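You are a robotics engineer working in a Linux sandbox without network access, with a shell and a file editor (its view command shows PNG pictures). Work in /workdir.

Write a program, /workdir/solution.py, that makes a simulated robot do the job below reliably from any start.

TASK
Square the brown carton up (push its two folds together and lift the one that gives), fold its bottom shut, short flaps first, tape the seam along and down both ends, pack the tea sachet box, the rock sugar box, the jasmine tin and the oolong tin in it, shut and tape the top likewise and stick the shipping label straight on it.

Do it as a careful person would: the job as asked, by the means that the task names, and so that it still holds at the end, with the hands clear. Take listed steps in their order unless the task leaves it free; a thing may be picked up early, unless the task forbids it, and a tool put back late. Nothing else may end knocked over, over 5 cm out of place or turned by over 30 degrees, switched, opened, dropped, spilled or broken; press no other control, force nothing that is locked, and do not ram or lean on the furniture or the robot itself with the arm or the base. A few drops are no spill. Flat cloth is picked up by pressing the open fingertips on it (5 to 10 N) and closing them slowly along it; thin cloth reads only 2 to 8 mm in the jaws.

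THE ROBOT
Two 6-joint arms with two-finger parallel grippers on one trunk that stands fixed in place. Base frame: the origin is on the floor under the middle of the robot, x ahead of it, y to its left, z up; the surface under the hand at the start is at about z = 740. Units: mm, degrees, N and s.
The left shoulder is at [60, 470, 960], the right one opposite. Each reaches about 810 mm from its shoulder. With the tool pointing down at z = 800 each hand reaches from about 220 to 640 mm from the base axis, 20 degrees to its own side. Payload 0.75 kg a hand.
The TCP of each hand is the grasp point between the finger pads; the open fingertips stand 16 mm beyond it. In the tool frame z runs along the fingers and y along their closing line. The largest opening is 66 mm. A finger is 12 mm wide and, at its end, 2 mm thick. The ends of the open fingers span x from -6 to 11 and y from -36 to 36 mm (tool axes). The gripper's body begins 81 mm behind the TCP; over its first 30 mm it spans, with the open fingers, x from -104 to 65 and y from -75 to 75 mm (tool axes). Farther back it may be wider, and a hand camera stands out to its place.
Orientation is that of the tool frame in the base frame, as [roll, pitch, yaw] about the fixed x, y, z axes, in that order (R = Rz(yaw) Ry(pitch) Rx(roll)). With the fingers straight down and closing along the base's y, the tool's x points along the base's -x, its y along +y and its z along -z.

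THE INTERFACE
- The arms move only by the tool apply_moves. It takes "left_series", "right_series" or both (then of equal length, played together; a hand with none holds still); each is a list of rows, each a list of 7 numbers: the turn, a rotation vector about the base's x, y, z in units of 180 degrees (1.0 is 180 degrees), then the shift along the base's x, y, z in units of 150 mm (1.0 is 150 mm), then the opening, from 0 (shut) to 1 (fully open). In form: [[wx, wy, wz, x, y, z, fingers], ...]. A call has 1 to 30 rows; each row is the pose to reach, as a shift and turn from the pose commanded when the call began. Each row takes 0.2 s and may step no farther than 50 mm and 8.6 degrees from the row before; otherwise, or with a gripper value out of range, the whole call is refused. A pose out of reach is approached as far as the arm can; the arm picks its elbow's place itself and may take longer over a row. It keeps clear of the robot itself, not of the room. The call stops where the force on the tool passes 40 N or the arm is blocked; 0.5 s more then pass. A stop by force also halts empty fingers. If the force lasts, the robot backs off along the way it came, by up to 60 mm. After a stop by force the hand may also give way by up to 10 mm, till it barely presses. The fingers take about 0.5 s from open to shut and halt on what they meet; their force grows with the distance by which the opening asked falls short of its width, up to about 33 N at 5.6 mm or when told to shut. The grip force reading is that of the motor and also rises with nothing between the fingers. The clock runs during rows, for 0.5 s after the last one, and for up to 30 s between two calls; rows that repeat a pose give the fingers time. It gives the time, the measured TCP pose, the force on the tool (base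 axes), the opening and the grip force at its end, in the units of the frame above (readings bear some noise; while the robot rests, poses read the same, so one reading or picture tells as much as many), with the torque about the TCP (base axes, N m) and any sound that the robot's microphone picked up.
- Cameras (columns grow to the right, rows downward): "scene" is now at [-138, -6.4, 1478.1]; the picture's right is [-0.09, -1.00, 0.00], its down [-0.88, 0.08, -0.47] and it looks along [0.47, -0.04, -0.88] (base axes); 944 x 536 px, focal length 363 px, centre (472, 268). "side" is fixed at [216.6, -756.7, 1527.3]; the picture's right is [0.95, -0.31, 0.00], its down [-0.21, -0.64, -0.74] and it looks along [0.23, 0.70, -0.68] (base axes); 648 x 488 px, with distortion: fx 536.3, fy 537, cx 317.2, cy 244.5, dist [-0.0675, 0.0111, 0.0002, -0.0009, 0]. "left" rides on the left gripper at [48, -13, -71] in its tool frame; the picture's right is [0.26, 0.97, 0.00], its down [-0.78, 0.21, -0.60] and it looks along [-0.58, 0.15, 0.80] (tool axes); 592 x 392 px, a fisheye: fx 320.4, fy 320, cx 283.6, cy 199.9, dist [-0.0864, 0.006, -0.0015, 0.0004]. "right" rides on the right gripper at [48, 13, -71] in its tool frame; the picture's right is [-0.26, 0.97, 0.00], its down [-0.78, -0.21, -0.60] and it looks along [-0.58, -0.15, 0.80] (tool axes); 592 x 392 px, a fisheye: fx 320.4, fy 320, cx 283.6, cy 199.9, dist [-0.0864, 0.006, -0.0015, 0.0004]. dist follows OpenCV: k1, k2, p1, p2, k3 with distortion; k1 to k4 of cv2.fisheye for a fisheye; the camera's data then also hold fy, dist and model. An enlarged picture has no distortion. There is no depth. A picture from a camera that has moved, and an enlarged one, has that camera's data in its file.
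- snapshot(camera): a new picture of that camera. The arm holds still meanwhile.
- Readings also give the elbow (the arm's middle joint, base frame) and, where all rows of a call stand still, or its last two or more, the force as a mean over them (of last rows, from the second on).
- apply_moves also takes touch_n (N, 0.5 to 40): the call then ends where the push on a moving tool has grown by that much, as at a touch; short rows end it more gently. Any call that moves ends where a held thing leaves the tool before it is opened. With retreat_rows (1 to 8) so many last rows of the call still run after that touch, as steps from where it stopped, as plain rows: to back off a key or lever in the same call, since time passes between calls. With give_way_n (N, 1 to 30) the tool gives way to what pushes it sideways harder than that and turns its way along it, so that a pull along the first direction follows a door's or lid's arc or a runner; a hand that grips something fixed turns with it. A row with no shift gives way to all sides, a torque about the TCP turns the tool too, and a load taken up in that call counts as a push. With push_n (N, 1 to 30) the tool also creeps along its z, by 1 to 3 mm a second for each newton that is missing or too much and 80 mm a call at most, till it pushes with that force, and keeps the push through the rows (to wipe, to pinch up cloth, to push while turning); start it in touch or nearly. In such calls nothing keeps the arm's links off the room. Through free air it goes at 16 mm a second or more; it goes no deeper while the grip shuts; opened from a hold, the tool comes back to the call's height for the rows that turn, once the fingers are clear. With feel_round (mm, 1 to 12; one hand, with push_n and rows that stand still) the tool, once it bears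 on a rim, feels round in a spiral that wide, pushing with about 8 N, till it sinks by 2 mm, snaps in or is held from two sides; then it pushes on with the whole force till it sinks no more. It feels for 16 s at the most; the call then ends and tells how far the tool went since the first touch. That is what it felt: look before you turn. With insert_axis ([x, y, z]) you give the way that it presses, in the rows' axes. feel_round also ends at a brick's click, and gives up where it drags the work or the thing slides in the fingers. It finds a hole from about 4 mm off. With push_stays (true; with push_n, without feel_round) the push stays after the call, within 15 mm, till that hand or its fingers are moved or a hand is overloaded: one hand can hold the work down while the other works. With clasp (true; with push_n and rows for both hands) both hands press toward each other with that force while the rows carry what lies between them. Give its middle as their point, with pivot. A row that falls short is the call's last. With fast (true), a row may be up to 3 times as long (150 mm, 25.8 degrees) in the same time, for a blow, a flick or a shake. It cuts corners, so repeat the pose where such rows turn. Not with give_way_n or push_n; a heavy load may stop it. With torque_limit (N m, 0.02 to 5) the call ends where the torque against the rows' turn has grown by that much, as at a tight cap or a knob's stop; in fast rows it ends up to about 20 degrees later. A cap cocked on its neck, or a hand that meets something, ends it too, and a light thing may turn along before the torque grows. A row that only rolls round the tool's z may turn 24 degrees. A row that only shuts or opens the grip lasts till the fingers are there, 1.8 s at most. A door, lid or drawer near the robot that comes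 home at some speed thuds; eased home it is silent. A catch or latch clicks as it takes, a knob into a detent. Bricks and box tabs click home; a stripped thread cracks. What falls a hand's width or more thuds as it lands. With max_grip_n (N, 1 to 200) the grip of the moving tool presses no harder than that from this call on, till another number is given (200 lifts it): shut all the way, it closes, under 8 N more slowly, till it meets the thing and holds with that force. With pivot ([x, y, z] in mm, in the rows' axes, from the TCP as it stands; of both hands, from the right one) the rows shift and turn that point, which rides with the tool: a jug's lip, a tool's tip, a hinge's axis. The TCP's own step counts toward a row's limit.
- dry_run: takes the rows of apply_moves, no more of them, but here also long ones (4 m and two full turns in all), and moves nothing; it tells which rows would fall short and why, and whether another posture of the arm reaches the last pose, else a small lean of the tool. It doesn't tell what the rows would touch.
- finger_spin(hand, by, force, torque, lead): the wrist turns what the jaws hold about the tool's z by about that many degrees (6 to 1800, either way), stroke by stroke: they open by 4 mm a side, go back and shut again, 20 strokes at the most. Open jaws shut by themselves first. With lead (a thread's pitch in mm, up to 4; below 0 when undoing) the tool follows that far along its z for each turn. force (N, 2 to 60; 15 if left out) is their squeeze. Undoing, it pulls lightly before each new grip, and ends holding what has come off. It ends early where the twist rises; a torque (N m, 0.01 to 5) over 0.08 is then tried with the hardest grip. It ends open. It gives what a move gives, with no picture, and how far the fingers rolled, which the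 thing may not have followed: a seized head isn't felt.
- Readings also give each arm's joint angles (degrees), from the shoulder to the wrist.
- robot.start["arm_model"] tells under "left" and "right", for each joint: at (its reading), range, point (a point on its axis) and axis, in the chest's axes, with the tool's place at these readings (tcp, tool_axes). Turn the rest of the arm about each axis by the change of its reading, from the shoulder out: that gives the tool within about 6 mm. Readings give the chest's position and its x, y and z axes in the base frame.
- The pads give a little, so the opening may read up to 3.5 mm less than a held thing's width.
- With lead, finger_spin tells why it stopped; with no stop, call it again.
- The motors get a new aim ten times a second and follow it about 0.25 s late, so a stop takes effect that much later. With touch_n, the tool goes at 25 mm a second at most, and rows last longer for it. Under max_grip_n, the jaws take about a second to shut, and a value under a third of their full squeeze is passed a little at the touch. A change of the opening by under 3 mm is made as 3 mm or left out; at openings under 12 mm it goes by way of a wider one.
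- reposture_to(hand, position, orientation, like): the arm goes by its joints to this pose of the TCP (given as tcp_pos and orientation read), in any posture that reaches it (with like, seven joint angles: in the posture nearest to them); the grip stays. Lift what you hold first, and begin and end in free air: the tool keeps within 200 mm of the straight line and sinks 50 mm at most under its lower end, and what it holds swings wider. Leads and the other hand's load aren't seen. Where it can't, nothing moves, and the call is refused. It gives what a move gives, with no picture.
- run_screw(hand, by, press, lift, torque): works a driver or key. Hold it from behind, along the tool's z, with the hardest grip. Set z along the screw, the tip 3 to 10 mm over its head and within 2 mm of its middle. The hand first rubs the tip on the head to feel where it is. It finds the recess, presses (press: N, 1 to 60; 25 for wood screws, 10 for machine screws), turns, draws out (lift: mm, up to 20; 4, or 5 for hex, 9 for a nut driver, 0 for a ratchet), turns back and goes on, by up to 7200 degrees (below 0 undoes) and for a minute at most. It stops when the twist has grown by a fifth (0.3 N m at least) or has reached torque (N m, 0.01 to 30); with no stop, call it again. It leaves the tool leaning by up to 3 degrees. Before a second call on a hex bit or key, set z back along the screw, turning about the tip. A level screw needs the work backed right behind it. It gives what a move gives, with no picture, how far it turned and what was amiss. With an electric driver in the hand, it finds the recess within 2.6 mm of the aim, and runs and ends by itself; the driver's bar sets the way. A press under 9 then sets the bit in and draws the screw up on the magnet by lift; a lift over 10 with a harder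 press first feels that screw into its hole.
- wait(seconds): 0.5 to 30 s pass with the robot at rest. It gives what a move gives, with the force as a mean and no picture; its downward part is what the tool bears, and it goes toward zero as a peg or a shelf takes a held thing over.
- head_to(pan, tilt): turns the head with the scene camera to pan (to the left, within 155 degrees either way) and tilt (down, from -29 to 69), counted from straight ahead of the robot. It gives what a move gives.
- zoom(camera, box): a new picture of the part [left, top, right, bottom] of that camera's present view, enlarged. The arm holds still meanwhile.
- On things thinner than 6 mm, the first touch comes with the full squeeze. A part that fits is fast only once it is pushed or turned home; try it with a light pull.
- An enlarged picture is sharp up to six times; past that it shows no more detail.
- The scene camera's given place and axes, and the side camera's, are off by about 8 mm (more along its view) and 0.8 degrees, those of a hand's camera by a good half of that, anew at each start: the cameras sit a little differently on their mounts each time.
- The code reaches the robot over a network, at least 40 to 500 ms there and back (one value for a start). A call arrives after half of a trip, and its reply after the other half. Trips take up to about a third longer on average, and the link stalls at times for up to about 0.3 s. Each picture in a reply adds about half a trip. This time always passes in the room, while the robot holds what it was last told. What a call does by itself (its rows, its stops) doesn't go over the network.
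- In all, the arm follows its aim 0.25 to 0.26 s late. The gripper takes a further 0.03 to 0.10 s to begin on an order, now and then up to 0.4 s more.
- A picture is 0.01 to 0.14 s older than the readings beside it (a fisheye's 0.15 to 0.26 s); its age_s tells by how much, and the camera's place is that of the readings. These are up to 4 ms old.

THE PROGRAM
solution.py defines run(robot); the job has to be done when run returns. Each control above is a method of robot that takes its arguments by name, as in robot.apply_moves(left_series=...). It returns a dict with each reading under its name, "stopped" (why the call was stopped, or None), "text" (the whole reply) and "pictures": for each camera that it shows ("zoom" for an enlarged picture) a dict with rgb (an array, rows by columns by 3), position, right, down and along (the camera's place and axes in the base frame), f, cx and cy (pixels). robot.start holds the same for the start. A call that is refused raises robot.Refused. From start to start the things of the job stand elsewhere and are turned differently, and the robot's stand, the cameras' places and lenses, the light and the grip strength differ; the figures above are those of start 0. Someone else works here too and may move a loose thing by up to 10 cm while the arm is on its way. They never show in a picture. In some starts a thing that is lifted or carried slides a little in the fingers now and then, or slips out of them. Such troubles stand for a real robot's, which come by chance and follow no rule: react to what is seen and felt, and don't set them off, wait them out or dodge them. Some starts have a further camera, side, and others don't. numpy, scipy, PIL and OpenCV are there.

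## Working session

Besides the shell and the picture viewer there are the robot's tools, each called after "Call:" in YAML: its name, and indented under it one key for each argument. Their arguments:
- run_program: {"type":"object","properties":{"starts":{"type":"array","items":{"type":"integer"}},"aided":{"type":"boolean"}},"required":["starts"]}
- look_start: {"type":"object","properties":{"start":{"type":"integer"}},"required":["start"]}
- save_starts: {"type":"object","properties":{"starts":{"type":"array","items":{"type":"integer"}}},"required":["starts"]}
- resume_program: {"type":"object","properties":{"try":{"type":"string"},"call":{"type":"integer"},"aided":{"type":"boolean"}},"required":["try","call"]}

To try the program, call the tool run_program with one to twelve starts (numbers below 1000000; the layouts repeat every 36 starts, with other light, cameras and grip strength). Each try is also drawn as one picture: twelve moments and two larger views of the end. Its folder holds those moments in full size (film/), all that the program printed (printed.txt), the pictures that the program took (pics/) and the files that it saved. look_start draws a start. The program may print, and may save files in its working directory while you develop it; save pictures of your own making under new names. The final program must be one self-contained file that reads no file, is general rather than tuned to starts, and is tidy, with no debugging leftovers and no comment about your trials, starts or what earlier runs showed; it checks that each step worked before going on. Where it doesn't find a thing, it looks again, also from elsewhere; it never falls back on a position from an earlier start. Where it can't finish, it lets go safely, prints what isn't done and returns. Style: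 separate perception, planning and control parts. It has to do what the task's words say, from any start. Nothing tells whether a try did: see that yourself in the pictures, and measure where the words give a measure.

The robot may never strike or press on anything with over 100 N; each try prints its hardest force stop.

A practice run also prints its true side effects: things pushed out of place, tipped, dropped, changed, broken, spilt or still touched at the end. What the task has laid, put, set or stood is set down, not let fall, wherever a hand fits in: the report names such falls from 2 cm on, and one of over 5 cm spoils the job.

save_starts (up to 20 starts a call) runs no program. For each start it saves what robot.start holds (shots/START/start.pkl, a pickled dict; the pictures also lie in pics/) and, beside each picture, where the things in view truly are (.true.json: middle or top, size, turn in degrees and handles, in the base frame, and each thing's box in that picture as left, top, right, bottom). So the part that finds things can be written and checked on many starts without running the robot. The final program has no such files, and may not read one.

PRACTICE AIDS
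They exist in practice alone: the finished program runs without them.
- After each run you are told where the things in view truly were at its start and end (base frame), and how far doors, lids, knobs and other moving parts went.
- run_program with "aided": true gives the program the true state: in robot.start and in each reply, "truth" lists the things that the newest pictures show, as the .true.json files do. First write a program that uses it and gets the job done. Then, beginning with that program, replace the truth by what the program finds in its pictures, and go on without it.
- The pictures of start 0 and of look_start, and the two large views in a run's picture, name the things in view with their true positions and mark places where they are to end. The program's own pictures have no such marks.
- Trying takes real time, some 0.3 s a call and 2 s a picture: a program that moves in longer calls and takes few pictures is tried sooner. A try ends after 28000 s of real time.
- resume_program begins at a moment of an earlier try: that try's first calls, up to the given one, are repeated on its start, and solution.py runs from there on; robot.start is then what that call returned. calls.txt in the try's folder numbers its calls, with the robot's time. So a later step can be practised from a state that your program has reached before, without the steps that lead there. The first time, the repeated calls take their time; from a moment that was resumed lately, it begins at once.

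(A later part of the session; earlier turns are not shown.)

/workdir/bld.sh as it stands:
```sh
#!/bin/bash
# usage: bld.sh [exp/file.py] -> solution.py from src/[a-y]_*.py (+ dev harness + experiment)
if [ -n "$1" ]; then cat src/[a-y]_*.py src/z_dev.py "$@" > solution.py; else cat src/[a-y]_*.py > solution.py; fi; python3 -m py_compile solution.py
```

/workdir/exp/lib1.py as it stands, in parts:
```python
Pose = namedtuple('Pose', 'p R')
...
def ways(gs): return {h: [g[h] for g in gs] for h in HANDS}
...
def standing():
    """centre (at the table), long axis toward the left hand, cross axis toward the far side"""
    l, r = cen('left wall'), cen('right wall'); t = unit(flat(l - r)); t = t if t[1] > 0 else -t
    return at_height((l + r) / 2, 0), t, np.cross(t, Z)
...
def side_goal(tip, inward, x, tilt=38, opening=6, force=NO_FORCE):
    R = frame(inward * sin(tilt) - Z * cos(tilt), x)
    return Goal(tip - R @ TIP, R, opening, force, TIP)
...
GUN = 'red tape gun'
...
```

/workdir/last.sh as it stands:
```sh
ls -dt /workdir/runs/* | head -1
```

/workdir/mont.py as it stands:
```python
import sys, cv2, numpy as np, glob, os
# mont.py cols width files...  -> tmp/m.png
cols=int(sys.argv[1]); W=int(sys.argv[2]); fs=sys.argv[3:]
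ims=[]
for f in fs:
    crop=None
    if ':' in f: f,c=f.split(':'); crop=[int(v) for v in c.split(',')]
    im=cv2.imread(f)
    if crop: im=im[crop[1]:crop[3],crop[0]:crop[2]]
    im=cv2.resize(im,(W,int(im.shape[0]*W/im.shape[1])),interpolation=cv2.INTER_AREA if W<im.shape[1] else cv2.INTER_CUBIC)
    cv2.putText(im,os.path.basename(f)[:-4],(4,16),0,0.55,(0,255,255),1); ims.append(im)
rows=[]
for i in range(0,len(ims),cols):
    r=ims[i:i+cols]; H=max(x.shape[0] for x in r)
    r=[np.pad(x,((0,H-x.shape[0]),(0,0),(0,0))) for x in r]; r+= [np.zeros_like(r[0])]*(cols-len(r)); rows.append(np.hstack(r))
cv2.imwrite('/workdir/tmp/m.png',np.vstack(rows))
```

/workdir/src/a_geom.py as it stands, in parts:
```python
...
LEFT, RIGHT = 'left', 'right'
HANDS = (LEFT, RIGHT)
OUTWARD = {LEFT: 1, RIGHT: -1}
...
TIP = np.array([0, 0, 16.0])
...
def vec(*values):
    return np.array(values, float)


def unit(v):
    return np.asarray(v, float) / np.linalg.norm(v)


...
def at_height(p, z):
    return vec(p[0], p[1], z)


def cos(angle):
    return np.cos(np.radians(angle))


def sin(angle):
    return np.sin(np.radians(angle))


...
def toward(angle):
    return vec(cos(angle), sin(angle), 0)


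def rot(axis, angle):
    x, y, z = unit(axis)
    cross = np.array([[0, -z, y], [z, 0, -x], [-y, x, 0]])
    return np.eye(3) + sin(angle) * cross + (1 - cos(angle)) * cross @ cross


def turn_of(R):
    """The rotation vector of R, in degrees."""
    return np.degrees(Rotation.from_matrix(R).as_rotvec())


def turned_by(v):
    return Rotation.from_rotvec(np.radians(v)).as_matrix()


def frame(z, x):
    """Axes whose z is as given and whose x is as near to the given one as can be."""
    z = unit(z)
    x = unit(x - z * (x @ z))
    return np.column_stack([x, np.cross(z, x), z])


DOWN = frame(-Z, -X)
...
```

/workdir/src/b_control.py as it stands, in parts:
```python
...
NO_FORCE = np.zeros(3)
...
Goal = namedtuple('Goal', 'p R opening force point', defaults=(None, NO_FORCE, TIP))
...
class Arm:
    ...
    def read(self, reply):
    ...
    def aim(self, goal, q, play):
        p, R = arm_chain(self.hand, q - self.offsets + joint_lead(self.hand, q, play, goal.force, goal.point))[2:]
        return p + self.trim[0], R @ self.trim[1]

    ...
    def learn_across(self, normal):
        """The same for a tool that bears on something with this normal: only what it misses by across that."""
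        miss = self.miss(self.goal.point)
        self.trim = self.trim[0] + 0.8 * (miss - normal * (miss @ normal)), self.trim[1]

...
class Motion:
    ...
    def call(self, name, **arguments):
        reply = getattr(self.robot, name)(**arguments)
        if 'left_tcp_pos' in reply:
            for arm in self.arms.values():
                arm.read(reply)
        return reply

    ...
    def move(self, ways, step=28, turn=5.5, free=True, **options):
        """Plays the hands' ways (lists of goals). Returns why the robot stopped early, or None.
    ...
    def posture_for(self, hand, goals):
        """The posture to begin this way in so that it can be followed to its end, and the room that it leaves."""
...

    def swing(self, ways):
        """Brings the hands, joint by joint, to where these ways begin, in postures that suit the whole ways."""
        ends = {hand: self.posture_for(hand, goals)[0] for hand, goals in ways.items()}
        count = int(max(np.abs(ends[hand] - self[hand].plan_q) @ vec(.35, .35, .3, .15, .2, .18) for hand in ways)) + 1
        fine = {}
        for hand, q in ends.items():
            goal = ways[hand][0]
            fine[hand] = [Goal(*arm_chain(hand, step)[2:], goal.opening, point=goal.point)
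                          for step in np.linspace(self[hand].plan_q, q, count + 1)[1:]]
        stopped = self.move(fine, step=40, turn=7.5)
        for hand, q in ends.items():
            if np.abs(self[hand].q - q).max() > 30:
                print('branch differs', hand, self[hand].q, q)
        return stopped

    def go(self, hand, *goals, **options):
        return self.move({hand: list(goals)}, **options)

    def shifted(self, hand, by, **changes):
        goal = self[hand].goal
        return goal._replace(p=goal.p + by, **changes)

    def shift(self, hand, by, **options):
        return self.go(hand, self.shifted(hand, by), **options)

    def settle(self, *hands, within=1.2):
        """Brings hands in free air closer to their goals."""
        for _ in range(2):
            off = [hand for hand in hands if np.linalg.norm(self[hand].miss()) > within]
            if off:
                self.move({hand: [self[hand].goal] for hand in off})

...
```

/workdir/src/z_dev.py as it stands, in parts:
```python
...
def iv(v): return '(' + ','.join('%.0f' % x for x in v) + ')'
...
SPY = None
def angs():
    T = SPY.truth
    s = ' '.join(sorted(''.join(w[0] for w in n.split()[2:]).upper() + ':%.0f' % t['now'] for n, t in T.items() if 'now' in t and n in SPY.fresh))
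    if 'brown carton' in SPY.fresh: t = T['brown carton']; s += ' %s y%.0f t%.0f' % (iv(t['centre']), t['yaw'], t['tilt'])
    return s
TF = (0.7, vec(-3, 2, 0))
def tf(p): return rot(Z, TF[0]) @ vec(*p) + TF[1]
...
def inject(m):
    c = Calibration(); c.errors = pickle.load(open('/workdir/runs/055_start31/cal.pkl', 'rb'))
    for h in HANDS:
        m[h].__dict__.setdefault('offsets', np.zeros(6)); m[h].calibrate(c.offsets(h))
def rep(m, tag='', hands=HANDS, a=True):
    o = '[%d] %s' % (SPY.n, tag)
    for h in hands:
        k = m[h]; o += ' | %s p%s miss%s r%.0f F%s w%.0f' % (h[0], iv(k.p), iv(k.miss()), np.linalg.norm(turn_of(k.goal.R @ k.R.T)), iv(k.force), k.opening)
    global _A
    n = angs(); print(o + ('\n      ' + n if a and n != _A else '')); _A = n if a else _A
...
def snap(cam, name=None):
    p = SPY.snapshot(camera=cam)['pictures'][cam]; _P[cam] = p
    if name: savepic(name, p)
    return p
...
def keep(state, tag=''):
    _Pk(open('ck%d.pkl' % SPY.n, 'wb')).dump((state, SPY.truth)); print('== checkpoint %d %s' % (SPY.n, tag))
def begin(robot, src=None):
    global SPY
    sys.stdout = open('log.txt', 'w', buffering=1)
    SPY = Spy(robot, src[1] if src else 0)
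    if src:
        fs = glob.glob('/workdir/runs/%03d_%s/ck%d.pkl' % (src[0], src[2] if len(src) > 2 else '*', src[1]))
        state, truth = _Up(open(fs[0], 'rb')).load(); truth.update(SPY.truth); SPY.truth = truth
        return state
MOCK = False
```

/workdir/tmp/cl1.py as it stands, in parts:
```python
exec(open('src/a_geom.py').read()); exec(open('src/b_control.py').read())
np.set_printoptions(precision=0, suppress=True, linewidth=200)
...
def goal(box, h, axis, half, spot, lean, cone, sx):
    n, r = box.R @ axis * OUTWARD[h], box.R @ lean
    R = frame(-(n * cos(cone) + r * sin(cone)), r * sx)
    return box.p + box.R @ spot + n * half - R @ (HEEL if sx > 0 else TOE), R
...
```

View /workdir/tmp/layouts.png

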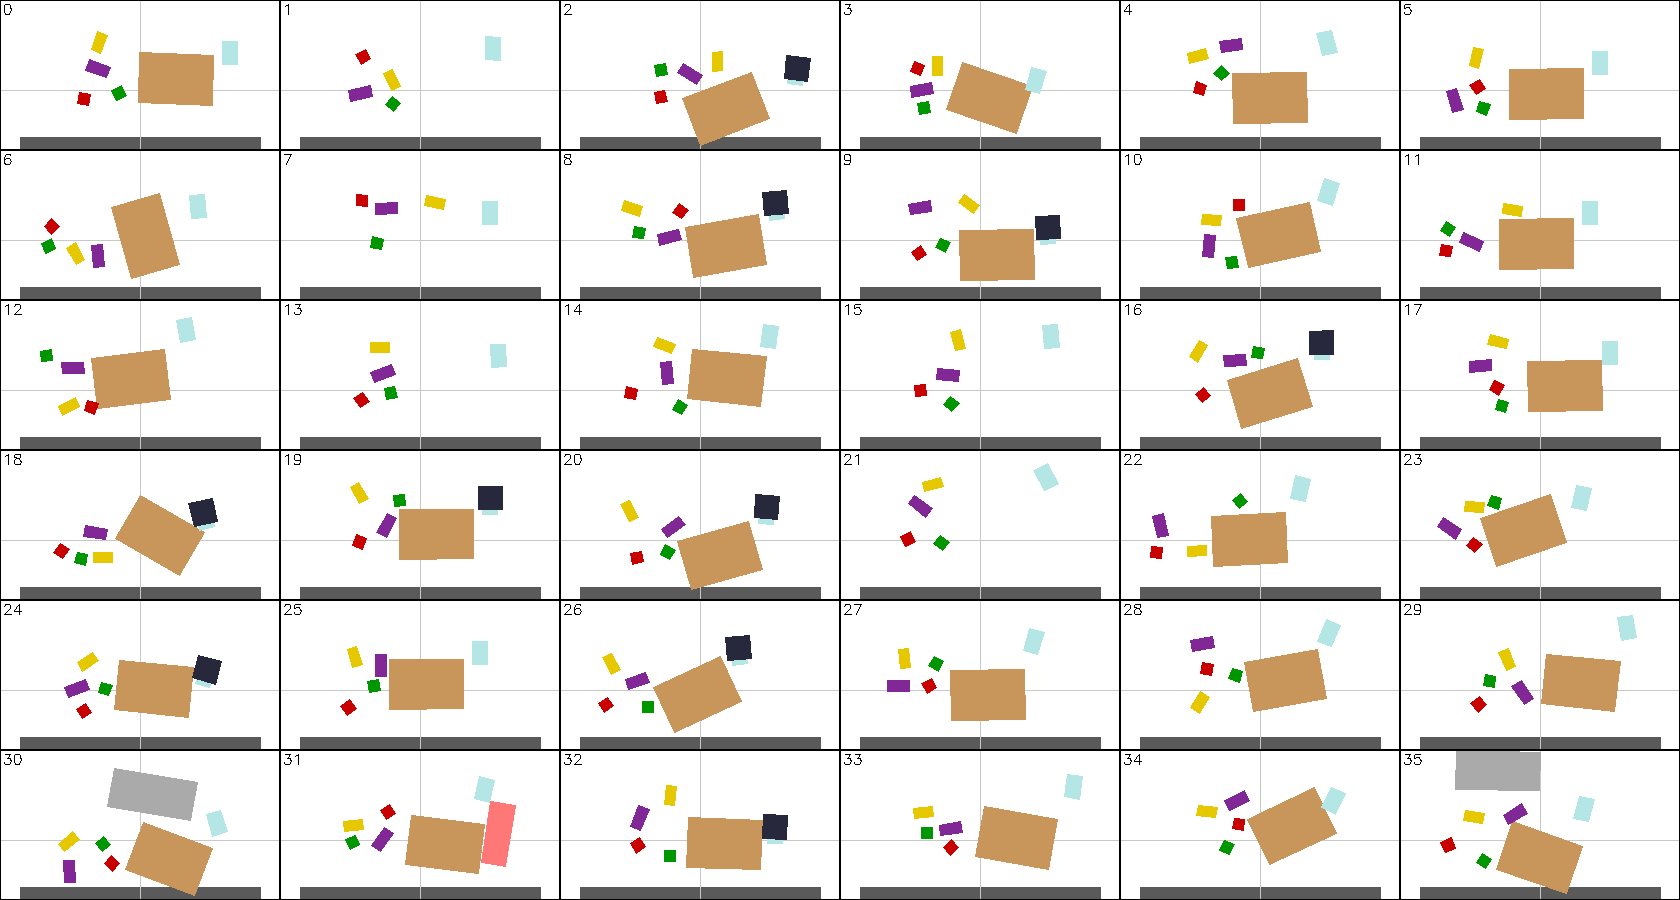

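View /workdir/start0/pics/000_scene.png

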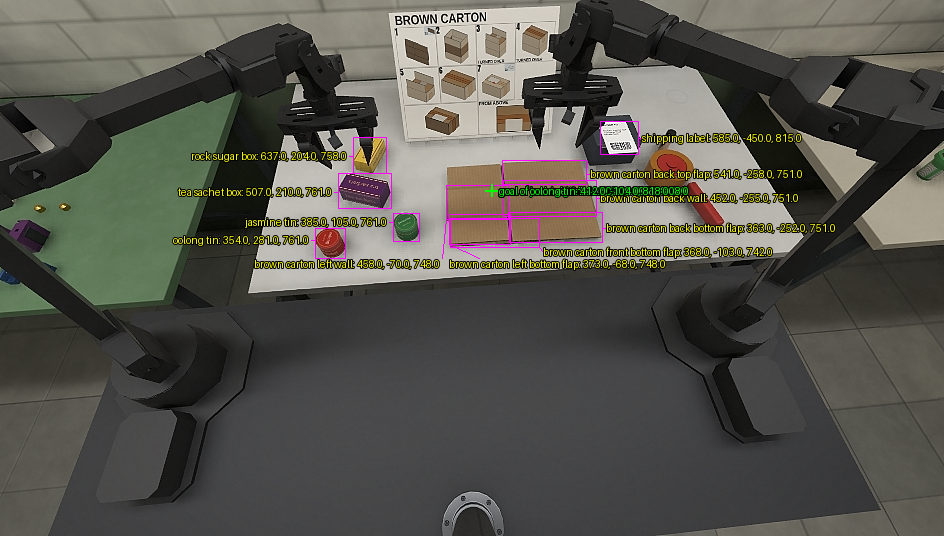

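```bash
cd /workdir; python3 - <<'E'
s=open('src/b_control.py').read()
a=s.index("    def swing(self, ways):"); b=s.index("    def go(self, hand")
new='''    def reposture(self, hand, goal, q):
        """Brings a hand to the goal by its joints, into the posture q."""
        arm = self[hand]
        arm.trim, arm.play = (np.zeros(3), np.eye(3)), np.zeros(6)
        p, R = arm.aim(goal, q, arm.play)
        self.call('reposture_to', hand=hand, position=p.tolist(), like=np.insert(q - arm.offsets, 2, 0).tolist(),
                  orientation=Rotation.from_matrix(R).as_euler('xyz', degrees=True).tolist())
        arm.goal, arm.plan_q, arm.sent = goal._replace(opening=arm.goal.opening), q, (p, R)

'''
s=s[:b]+new+s[b:]
open('src/b_control.py','w').write(s)
E
cat > exp/lib2.py <<'E'
class Box(namedtuple('Box', 'centre along top')):
    @property
    def across(self):
        return np.cross(self.along, Z)
    def at(self, along, across=0, up=0):
        return at_height(self.centre, self.top + up) + self.along * along + self.across * across
    def loc(self, p): d = p - self.at(0); return vec(d @ self.along, d @ self.across, d[2])
def true_box(top):
    c, t, n = standing(); return Box(c, t, top)
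GUN_GRASP = frame(-Z, X); GUN_GRIP = vec(-54, -17.8, -4)
def on_gun(*p): return GUN_GRASP.T @ (vec(*p) - GUN_GRIP)
ROLLER = on_gun(141.5, -50.5, 0); NOSE = on_gun(141.5, -50.5, -29)
def gun_axes(t, g):
    return frame(np.cross(Z, t), -(t * cos(g) + Z * sin(g))) @ GUN_GRASP
def gun_lifting(gun, lean, spin):
    ahead = gun.R[:, 0]; p = gun.p + gun.R @ GUN_GRIP; R = rot(ahead, lean) @ gun.R @ GUN_GRASP
    nose = p + gun.R @ GUN_GRASP @ NOSE; turn = turn_of(gun_axes(rot(Z, spin) @ -ahead, 80) @ R.T)
    goals = [Goal(p, R, 0)]
    for f in np.linspace(0.1, 1, 10):
        Rf = turned_by(turn * f) @ R; tilt = np.degrees(np.arccos(-Rf[2, 2]))
        goals.append(Goal(nose - ahead * 100 * f + Z * (12 * sin(tilt) + max(0, tilt - 66) * 2) - Rf @ NOSE, Rf, 0))
    return goals + [goals[-1]._replace(p=goals[-1].p + Z * 60)]
def true_gun():
    T = SPY.truth[GUN]; return Pose(tf(T['centre']), rot(Z, T['yaw'] + TF[0]))
def roller_goal(b, s, z, g, F=NO_FORCE):
    R = gun_axes(b.along, g); return Goal(b.at(s, 0, z) - R @ ROLLER, R, 0, F, ROLLER)
def astride_goal(b, z, o, F, lean=15):
    R = frame(-(Z * cos(lean) + b.along * sin(lean)), b.along)
    return Goal(b.at(75, 0, z) - R @ TIP, R, o, -Z * F)
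def long_goals(b, th, r=58, tilt=38, off=0):
    return {h: side_goal(b.at(0, OUTWARD[h] * (77 - r * sin(th) + off * cos(th)), -2 + r * cos(th) + off * sin(th)), -b.across * OUTWARD[h], b.along, tilt) for h in HANDS}
def S(m, b, tag):
    k = m[RIGHT]; print('[%d]' % SPY.n, tag, 'roller', iv(b.loc(k.at(ROLLER))), 'F', iv(vec(k.force @ b.along, k.force @ b.across, k.force[2])), 'w%.1f' % k.opening, 'gun', iv(k.R.T @ (tf(SPY.truth[GUN]['centre']) - k.p)) if GUN in SPY.fresh else '', 'LF', iv(m[LEFT].force), angs()[-24:] if 'all' in tag else '')
def roll(m, b, s, z, g, F=NO_FORCE, step=6, tag=''):
    m.go(RIGHT, roller_goal(b, s, z, g, F), step=step, turn=4, free=False); m[RIGHT].learn_across(unit(F) if F.any() else NO_FORCE); S(m, b, '%d %d %d %s' % (s, z, g, tag))
E
cat > exp/h1.py <<'E'
def run(robot):
    m = begin(robot, (50, 150)); inject(m); snap('scene')
    b = Box(vec(349, 0, 0), toward(144), 919); gun = true_gun(); print(gun)
    m.move(ways([long_goals(b, 75, off=4), long_goals(b, 60, off=4), long_goals(b, 45, off=8), long_goals(b, 45, off=40)]), step=10)
    m.go(RIGHT, m.shifted(RIGHT, Z * 60 - Y * 130), Goal(vec(330, -300, 1050), DOWN, 50)); m.shift(LEFT, b.across * 60 + Z * 60); snap('scene'); rep(m, 'off')
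    b = true_box(919)
    m.go(LEFT, astride_goal(b, 110, 66, 0), astride_goal(b, 75, 66, 0)); m.settle(LEFT); m.go(LEFT, astride_goal(b, 62, 66, 0))
    for a in ((45, 66, 0), (32, 64, 5), (15, 56, 12), (0, 52, 12)): m.go(LEFT, astride_goal(b, *a), step=8, free=False)
    rep(m, 'astride', [LEFT])
    lift = gun_lifting(gun, 10, -45); over = lift[0]._replace(p=lift[0].p + Z * 220, opening=50)
    q, room = m.posture_for(RIGHT, [over] + lift + [roller_goal(b, -150, -55, 140)]); print(q, room)
    m.reposture(RIGHT, over, q); rep(m, 'repostured', [RIGHT]); print(m[RIGHT].q, SPY.last.get('text', '')[:300] if not MOCK else '')
    m.go(RIGHT, over._replace(p=over.p - Z * 30)); rep(m, 'lower', [RIGHT])
    g0 = lift[0]._replace(opening=50)
    m.go(RIGHT, g0._replace(p=g0.p - g0.R[:, 2] * 50)); m.settle(RIGHT); snap('right', 'a0'); m.go(RIGHT, g0, step=10); m.settle(RIGHT)
    m.go(RIGHT, g0._replace(opening=25), lift[0], lift[0], free=False); snap('scene'); S(m, b, 'shut')
    m.go(RIGHT, *lift[1:], step=15, free=False); snap('scene', 'a1'); snap('right', 'a2'); S(m, b, 'up'); print(m[RIGHT].q, SPY.truth[GUN])
    b = true_box(919)
    m.go(RIGHT, roller_goal(b, -170, 30, 110), roller_goal(b, -155, -50, 140)); m.settle(RIGHT); snap('scene', 'a3'); S(m, b, 'pre'); print(m[RIGHT].q); keep((m, gun))
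E
./bld.sh exp/lib1.py exp/lib2.py exp/h1.py && python3 mock.py 31
```

```text
Pose(p=array([ 433. , -403.7,  769. ]), R=array([[ 1. ,  0.2,  0. ],
       [-0.2,  1. ,  0. ],
       [ 0. ,  0. ,  1. ]]))
[   4.5   -7.   113.1 -169.8  -71.6   11.7] 3.1944839768290194
[ 32.2  -7.7 100.6  -0.   87.   32.2] 
[168] shut roller (-461,-263,-156) F (-1,-5,8) w0.0 gun  LF (1,6,13) 
[172] up roller (-362,-334,-59) F (-1,-5,8) w0.0 gun  LF (1,6,13) 
[-28.2  -5.6 139.  -70.6 -70.7  33.2] {'name': 'red tape gun', 'centre': [431.0, -411.0, 769.0], 'size': [307.0, 125.0, 58.0], 'yaw': -11.0, 'tilt': 0, 'foot_top_z': [740.0, 798.0], 'handles': [[336.0, -411.0, 769.0]]}
[174] pre roller (-155,0,-50) F (-1,-5,8) w0.0 gun  LF (1,6,13) 
[ 16.1  36.2  94.8 -49.1 -53.   84.8]
== checkpoint 174 
mock ok: calls 24 rows 122
```

Call:
resume_program:
  try: "050_start31"
  call: 150
  aided: true

```text
start 31: the program ran to its end; ended at 348 s after 29 calls; force stops 0; side effects: parcel back bottom is still touched; parcel front bottom is still touched; parcel gun is still touched; picture: runs/059_start31/film.png
truly, at the start (base frame, mm): brown carton middle [386.0, -51.0, 742.0], turned -97.0 degrees; tea sachet box middle [402.0, 186.0, 761.0], turned 145.0 degrees; brown carton inside top [342.0, -46.0, 818.0], turned -97.0 degrees; rock sugar box middle [474.0, 331.0, 758.0], turned 97.0 degrees; jasmine tin middle [388.0, 337.0, 761.0], turned 116.0 degrees; oolong tin middle [539.0, 159.0, 761.0], turned 124.0 degrees; shipping label middle [653.0, -323.0, 815.0], turned -103.0 degrees; brown carton back bottom flap middle [280.0, -189.0, 751.0], turned to 0.0 degrees (shut 90.0, open 0.0); brown carton back wall middle [368.0, -200.0, 751.0], turned to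 178.0 degrees (shut 90.0, open 0.0); brown carton front bottom flap middle [298.0, -40.0, 742.0], turned to 0.0 degrees (shut 90.0, open 0.0); brown carton left bottom flap middle [306.0, -6.0, 748.0], turned to 0.0 degrees (shut 90.0, open 0.0); brown carton left wall middle [390.0, -16.0, 748.0], turned to 2.0 degrees (shut 90.0, open 0.0); brown carton back top flap middle [456.0, -211.0, 751.0], turned to 0.0 degrees (shut 90.0, open 0.0); brown carton front top flap middle [474.0, -62.0, 742.0], turned to 0.0 degrees (shut 90.0, open 0.0); brown carton left top flap middle [475.0, -26.0, 748.0], turned to 0.0 degrees (shut 90.0, open 0.0); red tape gun middle [429.0, -392.0, 769.0], turned -9.0 degrees
truly, at the end (base frame, mm): brown carton middle [306.0, -75.0, 866.0], turned -36.0 degrees; tea sachet box middle [402.0, 186.0, 761.0], turned 145.0 degrees; brown carton inside top [351.0, -12.0, 911.0], turned -36.0 degrees; rock sugar box middle [474.0, 331.0, 758.0], turned 97.0 degrees; jasmine tin middle [388.0, 337.0, 761.0], turned 116.0 degrees; oolong tin middle [539.0, 159.0, 761.0], turned 124.0 degrees; shipping label middle [653.0, -323.0, 815.0], turned -103.0 degrees; brown carton left bottom flap middle [292.0, 29.0, 910.0], turned to 94.2 degrees (shut 90.0, open 0.0); brown carton left wall middle [262.0, 52.0, 866.0], turned to 88.3 degrees (shut 90.0, open 0.0); red tape gun middle [599.0, -171.0, 917.0], turned 144.0 degrees; brown carton front bottom flap middle [328.0, -44.0, 916.0], turned to 90.5 degrees (shut 90.0, open 0.0); brown carton back bottom flap middle [377.0, 16.0, 917.0], turned to 90.4 degrees (shut 90.0, open 0.0); brown carton back wall middle [399.0, 48.0, 866.0], turned to 91.7 degrees (shut 90.0, open 0.0); brown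 carton left top flap middle [262.0, 52.0, 781.0], turned to 0.0 degrees (shut 90.0, open 0.0); brown carton right bottom flap middle [413.0, -56.0, 912.0], turned to 91.7 degrees (shut 90.0, open 0.0); brown carton front top flap middle [309.0, -71.0, 777.0], turned to 6.4 degrees (shut 90.0, open 0.0)
truly, parts that move: brown carton back bottom flap turns from 90 (shut) to 0 (open) degrees: 0 at the start, 0 to 90.4 on the way, 90.4 at the end; brown carton back wall turns from 90 (shut) to 0 (open) degrees: 178 at the start, 91.1 to 178 on the way, 91.7 at the end; brown carton front bottom flap turns from 90 (shut) to 0 (open) degrees: 0 at the start, 0 to 90.5 on the way, 90.5 at the end; brown carton left bottom flap turns from 90 (shut) to 0 (open) degrees: 0 at the start, 0 to 94.3 on the way, 94.2 at the end; brown carton left wall turns from 90 (shut) to 0 (open) degrees: 2 at the start, 2 to 88.9 on the way, 88.3 at the end; brown carton back top flap turns from 90 (shut) to 0 (open) degrees: 0 at the start, -2.5 to 0.1 on the way, -2.5 at the end; brown carton front top flap turns from 90 (shut) to 0 (open) degrees: 0 at the start, 0 to 6.8 on the way, 6.4 at the end; brown carton left top flap turns from 90 (shut) to 0 (open) degrees: 0 at the start, 0 to 0 on the way, 0 at the end
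```

```bash
cd /workdir; d=$(./last.sh); cat $d/log.txt; python3 mont.py 2 800 $d/a0.png $d/a1.png $d/a2.png $d/a3.png
```

```text
Pose(p=array([ 433. , -403.7,  769. ]), R=array([[ 1. ,  0.2,  0. ],
       [-0.2,  1. ,  0. ],
       [ 0. ,  0. ,  1. ]]))
[155] off | l p(426,108,1059) miss(1,1,0) r0 F(-6,4,-2) w6 | r p(332,-301,1052) miss(-2,1,-2) r0 F(-3,-1,-2) w50
      BBF:48 BTF:-1 BW:92 FBF:47 LBF:94 LTF:0 LW:88 RBF:88 (307,-73,866) y-36 t90
[163] astride | l p(280,42,936) miss(3,1,-2) r0 F(-3,1,29) w53
      BBF:90 BTF:-2 BW:92 FBF:90 FTF:7 LBF:94 LTF:0 LW:88 RBF:92 (305,-75,866) y-36 t90
[   4.5   -7.   113.1 -169.8  -71.6   11.7] 3.1944839768290194
[164] repostured | r p(376,-410,988) miss(1,-2,-3) r1 F(-3,0,-1) w50
      BBF:90 BTF:-2 BW:92 FBF:90 FTF:7 LBF:94 LTF:0 LW:88 RBF:92 (306,-75,866) y-36 t90
[   4.7   -7.7  113.3 -169.7  -71.3   11.5] time_s: 325.5
left_tcp_pos: [276.2, 27.5, 939.6]
left_orientation: [-177.1, 17.1, 146.6]
left_contact_force: [-3.1, 0.4, 27.7]
left_moment: [0.09, 0.32, -0.03]
left_gripper_width: 52.9
left_gripper_force: 3.1
left_joint angles: [66.7, 18.7, 0.0, 89.6, -8.2, 56.0, 36.4]
left_elbow: [120.0, 330.1, 122
[165] lower | r p(377,-411,956) miss(0,-1,-1) r0 F(-0,0,2) w50
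[171] shut roller (-441,-282,-156) F (-1,1,7) w22.1 gun (53,-19,-3) LF (-3,-0,27) 
[175] up roller (-334,-351,-67) F (0,-0,-6) w22.0 gun (56,-18,-5) LF (-3,0,27) 
[-28.6  -4.9 139.6 -71.1 -71.   33.1] {'name': 'red tape gun', 'centre': [448.0, -507.0, 998.0], 'size': [307.0, 125.0, 58.0], 'yaw': -54.0, 'tilt': 89, 'foot_top_z': [836.0, 1160.0], 'handles': [[427.0, -481.0, 1087.0]]}
[179] pre roller (-156,-0,-51) F (-5,5,-7) w22.0 gun (56,-20,-4) LF (-2,0,25) 
[ 15.6  39.5  88.2 -55.6 -53.5  90.8]
== checkpoint 179 
```

View /workdir/tmp/m.png

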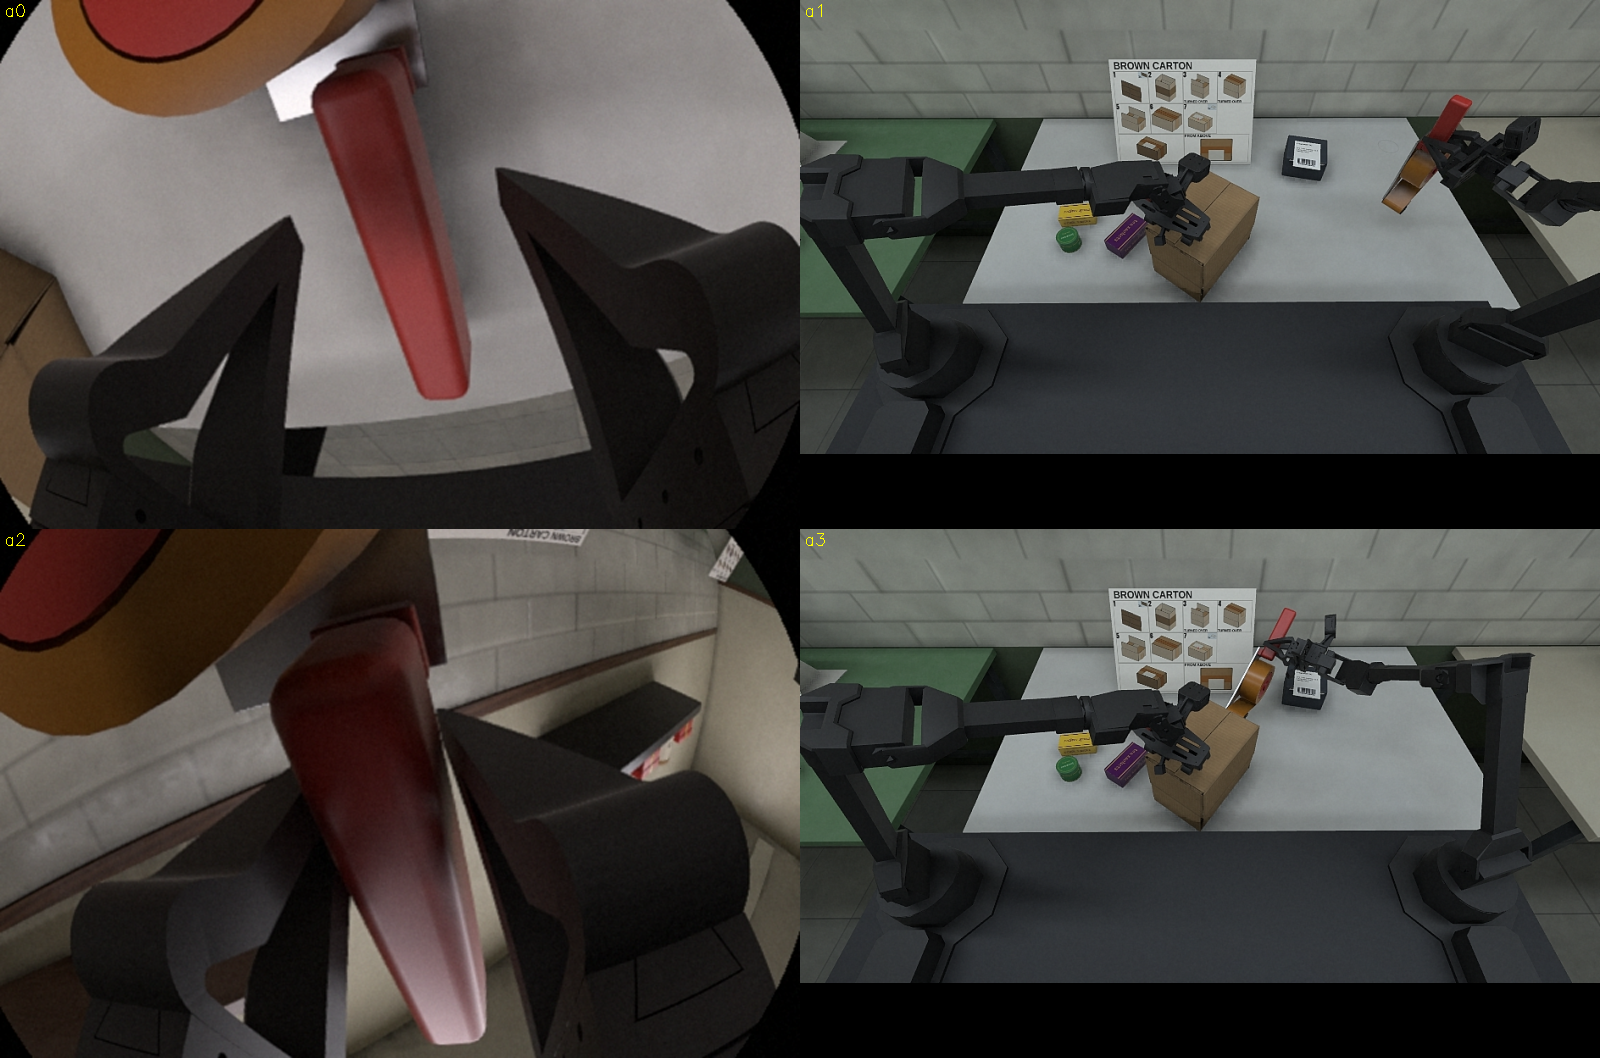

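```bash
cd /workdir
cat > exp/h2.py <<'E'
def run(robot):
    m, gun = begin(robot, (59, 179)); snap('scene')
    b = true_box(919); t, n = b.along, b.across
    if MOCK: b = Box(vec(352,-5,0), toward(144), 919); t, n = b.along, b.across
    roll(m, b, -128, -55, 140); roll(m, b, -125.5, -55, 140, t * 5)
    for z in (-40, -20, -3): roll(m, b, -125.5, z, 140, t * 5)
    roll(m, b, -125, 10, 130); roll(m, b, -120, 19, 110); roll(m, b, -106, 18, 90); roll(m, b, -106, 12, 90, -Z * 7)
    for s in (-90, -65, -40): roll(m, b, s, 12, 90, -Z * 8, 8)
    m.go(LEFT, m.shifted(LEFT, Z * 45, force=NO_FORCE), step=10)
    def hold(z, F=0): return side_goal(b.at(-10, 55, z), -n, t, 38, 6, -Z * F)
    m.go(LEFT, m.shifted(LEFT, n * 110 + Z * 10)); m.go(LEFT, hold(40)); m.go(LEFT, hold(2), hold(0, 12), step=8, free=False); rep(m, 'left holds', [LEFT])
    for s in (-15, 15, 50, 80, 105): roll(m, b, s, 12, 70 if s < 100 else 65, -Z * 8, 8, 'all')
    snap('scene', 'a0'); keep((m, gun, b))
    roll(m, b, 118, 17, 55); roll(m, b, 130, 14, 42); roll(m, b, 131, 0, 32); roll(m, b, 125.5, -8, 30, -t * 5)
    for z in (-30, -55, -78): roll(m, b, 125.5, z, 30, -t * 5, tag='all')
    snap('scene', 'a1'); keep((m, gun, b))
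    for g in (40, 48, 54, 60): roll(m, b, 125.5, -78, g, -t * 5, tag='all')
    snap('scene', 'a2'); keep((m, gun, b))
E
./bld.sh exp/lib1.py exp/lib2.py exp/h2.py && python3 mock.py 31 -v | tail -22
```

```text
[192] -40 12 90  roller (-40,-0,12) F (-4,5,-7) w0.0 gun  LF (-2,0,25) 
  mock left holds ('l', array([39., 39., 65., 39., 78., -6.])) ('r', array([ 48.,   4., 111., -13., -26.,  12.]))
[197] -15 12 70 all roller (-15,0,12) F (-4,5,-7) w0.0 gun  LF (-2,0,25) 
[198] 15 12 70 all roller (15,0,12) F (-4,5,-7) w0.0 gun  LF (-2,0,25) 
[199] 50 12 70 all roller (50,0,12) F (-4,5,-7) w0.0 gun  LF (-2,0,25) 
[200] 80 12 70 all roller (80,0,12) F (-4,5,-7) w0.0 gun  LF (-2,0,25) 
[201] 105 12 65 all roller (105,0,12) F (-4,5,-7) w0.0 gun  LF (-2,0,25) 
== checkpoint 202 
[203] 118 17 55  roller (118,0,17) F (-4,5,-7) w0.0 gun  LF (-2,0,25) 
[204] 130 14 42  roller (130,-0,14) F (-4,5,-7) w0.0 gun  LF (-2,0,25) 
[205] 131 0 32  roller (131,0,-0) F (-4,5,-7) w0.0 gun  LF (-2,0,25) 
[206] 125 -8 30  roller (126,0,-8) F (-4,5,-7) w0.0 gun  LF (-2,0,25) 
[207] 125 -30 30 all roller (126,0,-30) F (-4,5,-7) w0.0 gun  LF (-2,0,25) 
[208] 125 -55 30 all roller (126,0,-55) F (-4,5,-7) w0.0 gun  LF (-2,0,25) 
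[209] 125 -78 30 all roller (126,0,-78) F (-4,5,-7) w0.0 gun  LF (-2,0,25) 
== checkpoint 210 
[211] 125 -78 40 all roller (126,-0,-78) F (-4,5,-7) w0.0 gun  LF (-2,0,25) 
[212] 125 -78 48 all roller (126,0,-78) F (-4,5,-7) w0.0 gun  LF (-2,0,25) 
[213] 125 -78 54 all roller (126,0,-78) F (-4,5,-7) w0.0 gun  LF (-2,0,25) 
[214] 125 -78 60 all roller (126,0,-78) F (-4,5,-7) w0.0 gun  LF (-2,0,25) 
== checkpoint 215 
mock ok: calls 36 rows 181
```

Call:
resume_program:
  try: "059_start31"
  call: 179
  aided: true

```text
start 31: the program ran to its end; ended at 407 s after 36 calls; force stops 0; side effects: parcel back bottom is still touched; parcel gun is still touched; picture: runs/060_start31/film.png
truly, at the start (base frame, mm): brown carton middle [386.0, -51.0, 742.0], turned -97.0 degrees; tea sachet box middle [402.0, 186.0, 761.0], turned 145.0 degrees; brown carton inside top [342.0, -46.0, 818.0], turned -97.0 degrees; rock sugar box middle [474.0, 331.0, 758.0], turned 97.0 degrees; jasmine tin middle [388.0, 337.0, 761.0], turned 116.0 degrees; oolong tin middle [539.0, 159.0, 761.0], turned 124.0 degrees; shipping label middle [653.0, -323.0, 815.0], turned -103.0 degrees; brown carton back bottom flap middle [280.0, -189.0, 751.0], turned to 0.0 degrees (shut 90.0, open 0.0); brown carton back wall middle [368.0, -200.0, 751.0], turned to 178.0 degrees (shut 90.0, open 0.0); brown carton front bottom flap middle [298.0, -40.0, 742.0], turned to 0.0 degrees (shut 90.0, open 0.0); brown carton left bottom flap middle [306.0, -6.0, 748.0], turned to 0.0 degrees (shut 90.0, open 0.0); brown carton left wall middle [390.0, -16.0, 748.0], turned to 2.0 degrees (shut 90.0, open 0.0); brown carton back top flap middle [456.0, -211.0, 751.0],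 turned to 0.0 degrees (shut 90.0, open 0.0); brown carton front top flap middle [474.0, -62.0, 742.0], turned to 0.0 degrees (shut 90.0, open 0.0); brown carton left top flap middle [475.0, -26.0, 748.0], turned to 0.0 degrees (shut 90.0, open 0.0); red tape gun middle [429.0, -392.0, 769.0], turned -9.0 degrees
truly, at the end (base frame, mm): brown carton middle [334.0, -91.0, 866.0], turned -28.0 degrees; tea sachet box middle [402.0, 186.0, 761.0], turned 145.0 degrees; rock sugar box middle [474.0, 331.0, 758.0], turned 97.0 degrees; jasmine tin middle [388.0, 337.0, 761.0], turned 116.0 degrees; oolong tin middle [539.0, 159.0, 761.0], turned 124.0 degrees; shipping label middle [653.0, -323.0, 815.0], turned -103.0 degrees; brown carton back bottom flap middle [383.0, 14.0, 917.0], turned to 90.3 degrees (shut 90.0, open 0.0); brown carton back wall middle [401.0, 48.0, 866.0], turned to 87.5 degrees (shut 90.0, open 0.0); red tape gun middle [219.0, 78.0, 985.0], turned -37.0 degrees; brown carton left bottom flap middle [303.0, 15.0, 910.0], turned to 94.3 degrees (shut 90.0, open 0.0); brown carton right bottom flap middle [432.0, -58.0, 913.0], turned to 90.0 degrees (shut 90.0, open 0.0); brown carton front bottom flap middle [349.0, -63.0, 939.0], turned to 54.2 degrees (shut 90.0, open 0.0); brown carton left wall middle [269.0, 32.0, 866.0], turned to 92.5 degrees (shut 90.0, open 0.0); brown carton back top flap middle [401.0, 47.0, 778.0], turned to 0.8 degrees (shut 90.0, open 0.0); brown carton left top flap middle [269.0, 31.0, 781.0], turned to 0.4 degrees (shut 90.0, open 0.0); brown carton front top flap middle [336.0, -88.0, 778.0], turned to 4.1 degrees (shut 90.0, open 0.0)
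truly, parts that move: brown carton back bottom flap turns from 90 (shut) to 0 (open) degrees: 0 at the start, 0 to 90.5 on the way, 90.3 at the end; brown carton back wall turns from 90 (shut) to 0 (open) degrees: 178 at the start, 87.5 to 178 on the way, 87.5 at the end; brown carton front bottom flap turns from 90 (shut) to 0 (open) degrees: 0 at the start, 0 to 90.5 on the way, 54.2 at the end; brown carton left bottom flap turns from 90 (shut) to 0 (open) degrees: 0 at the start, 0 to 94.3 on the way, 94.3 at the end; brown carton left wall turns from 90 (shut) to 0 (open) degrees: 2 at the start, 2 to 92.5 on the way, 92.5 at the end; brown carton back top flap turns from 90 (shut) to 0 (open) degrees: 0 at the start, -3.4 to 0.8 on the way, 0.8 at the end; brown carton front top flap turns from 90 (shut) to 0 (open) degrees: 0 at the start, 0 to 8 on the way, 4.1 at the end; brown carton left top flap turns from 90 (shut) to 0 (open) degrees: 0 at the start, 0 to 0.4 on the way, 0.4 at the end
```

```bash
cd /workdir; d=$(./last.sh); cat $d/log.txt; python3 mont.py 3 560 $d/a0.png:300,100,620,400 $d/a1.png:300,100,620,400 $d/a2.png:300,100,620,400
```

```text
[181] -128 -55 140  roller (-133,1,-55) F (-5,4,-6) w22.0 gun (58,-20,-4) LF (-2,2,26) 
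[182] -125 -55 140  roller (-127,-0,-56) F (-11,3,-5) w22.3 gun (58,-23,-2) LF (-4,2,28) 
[183] -125 -40 140  roller (-123,-2,-48) F (-8,1,-7) w22.7 gun (58,-25,-1) LF (-3,2,26) 
[184] -125 -20 140  roller (-123,2,-21) F (-6,-1,-7) w22.9 gun (57,-25,-1) LF (-2,1,26) 
[185] -125 -3 140  roller (-122,1,-3) F (-4,-0,-7) w22.9 gun (58,-24,-0) LF (-3,1,26) 
[186] -125 10 130  roller (-120,-1,18) F (-3,3,-7) w22.9 gun (58,-25,0) LF (-2,1,24) 
[187] -120 19 110  roller (-119,1,22) F (-3,4,-5) w22.3 gun (59,-22,1) LF (-2,1,25) 
[188] -106 18 90  roller (-104,-0,20) F (-1,4,-4) w21.8 gun (62,-20,1) LF (-2,-0,25) 
[189] -106 12 90  roller (-105,0,19) F (-2,1,12) w21.8 gun (62,-18,0) LF (-1,-0,22) 
[190] -90 12 90  roller (-94,-2,19) F (-3,3,9) w21.8 gun (62,-19,0) LF (-2,2,23) 
[191] -65 12 90  roller (-65,-1,19) F (-2,2,10) w21.8 gun (61,-19,1) LF (-3,2,22) 
[192] -40 12 90  roller (-40,0,18) F (-3,3,9) w21.8 gun (61,-18,0) LF (-3,3,22) 
[196] left holds | l p(392,46,933) miss(1,2,-2) r1 F(3,-1,24) w3
      BBF:90 BTF:-3 BW:92 FBF:89 LBF:94 LTF:0 LW:88 RBF:94 (306,-75,866) y-36 t90
[197] -15 12 70 all roller (-20,0,17) F (-1,-3,11) w21.8 gun (61,-19,1) LF (3,-2,24) 4 (305,-76,866) y-36 t90
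[198] 15 12 70 all roller (9,-1,14) F (-2,-3,8) w22.0 gun (60,-21,-0) LF (2,-1,24) 4 (305,-76,866) y-36 t90
[199] 50 12 70 all roller (48,2,14) F (-3,-2,9) w22.0 gun (60,-21,-0) LF (1,-1,24) 4 (305,-76,866) y-36 t90
[200] 80 12 70 all roller (80,0,14) F (-3,-3,9) w22.0 gun (60,-21,0) LF (2,-0,24) 4 (305,-76,866) y-36 t90
[201] 105 12 65 all roller (106,-1,13) F (-3,-3,8) w22.1 gun (60,-21,1) LF (2,0,23) 4 (305,-76,866) y-36 t90
== checkpoint 202 
[203] 118 17 55  roller (135,1,15) F (-2,-4,-4) w21.8 gun (61,-18,1) LF (2,-1,24) 
[204] 130 14 42  roller (133,0,12) F (-2,-3,-4) w21.8 gun (60,-18,1) LF (2,-0,23) 
[205] 131 0 32  roller (131,2,1) F (-4,-4,-3) w21.8 gun (61,-17,1) LF (0,-0,23) 
   !! [206] heard: rip
[206] 125 -8 30  roller (123,0,-4) F (4,0,-0) w21.8 gun (61,-17,1) LF (2,-0,22) 
[207] 125 -30 30 all roller (121,5,-7) F (9,3,7) w21.8 gun (60,-17,-1) LF (1,-2,21) 2 (314,-82,866) y-36 t90
[208] 125 -55 30 all roller (134,5,-34) F (17,3,11) w23.2 gun (55,-25,-1) LF (2,-4,20) 2 (315,-83,866) y-35 t90
   !! [209] heard: snap
[209] 125 -78 30 all roller (111,-9,-116) F (0,1,-2) w22.1 gun (61,-15,-2) LF (2,0,18) 2 (321,-84,866) y-34 t90
== checkpoint 210 
[211] 125 -78 40 all roller (111,-2,-88) F (5,4,-7) w22.1 gun (60,-15,-2) LF (1,0,19) 0 (321,-84,866) y-34 t90
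[212] 125 -78 48 all roller (120,0,-77) F (8,4,-3) w22.1 gun (61,-15,-2) LF (2,-1,20) 0 (321,-84,866) y-34 t90
[213] 125 -78 54 all roller (130,-0,-77) F (13,6,-4) w22.1 gun (61,-15,-2) LF (4,-4,20) 0 (322,-84,866) y-33 t90
[214] 125 -78 60 all roller (132,-0,-75) F (12,5,-3) w22.1 gun (60,-14,-5) LF (4,-4,18) 0 (334,-91,866) y-28 t90
== checkpoint 215 
```

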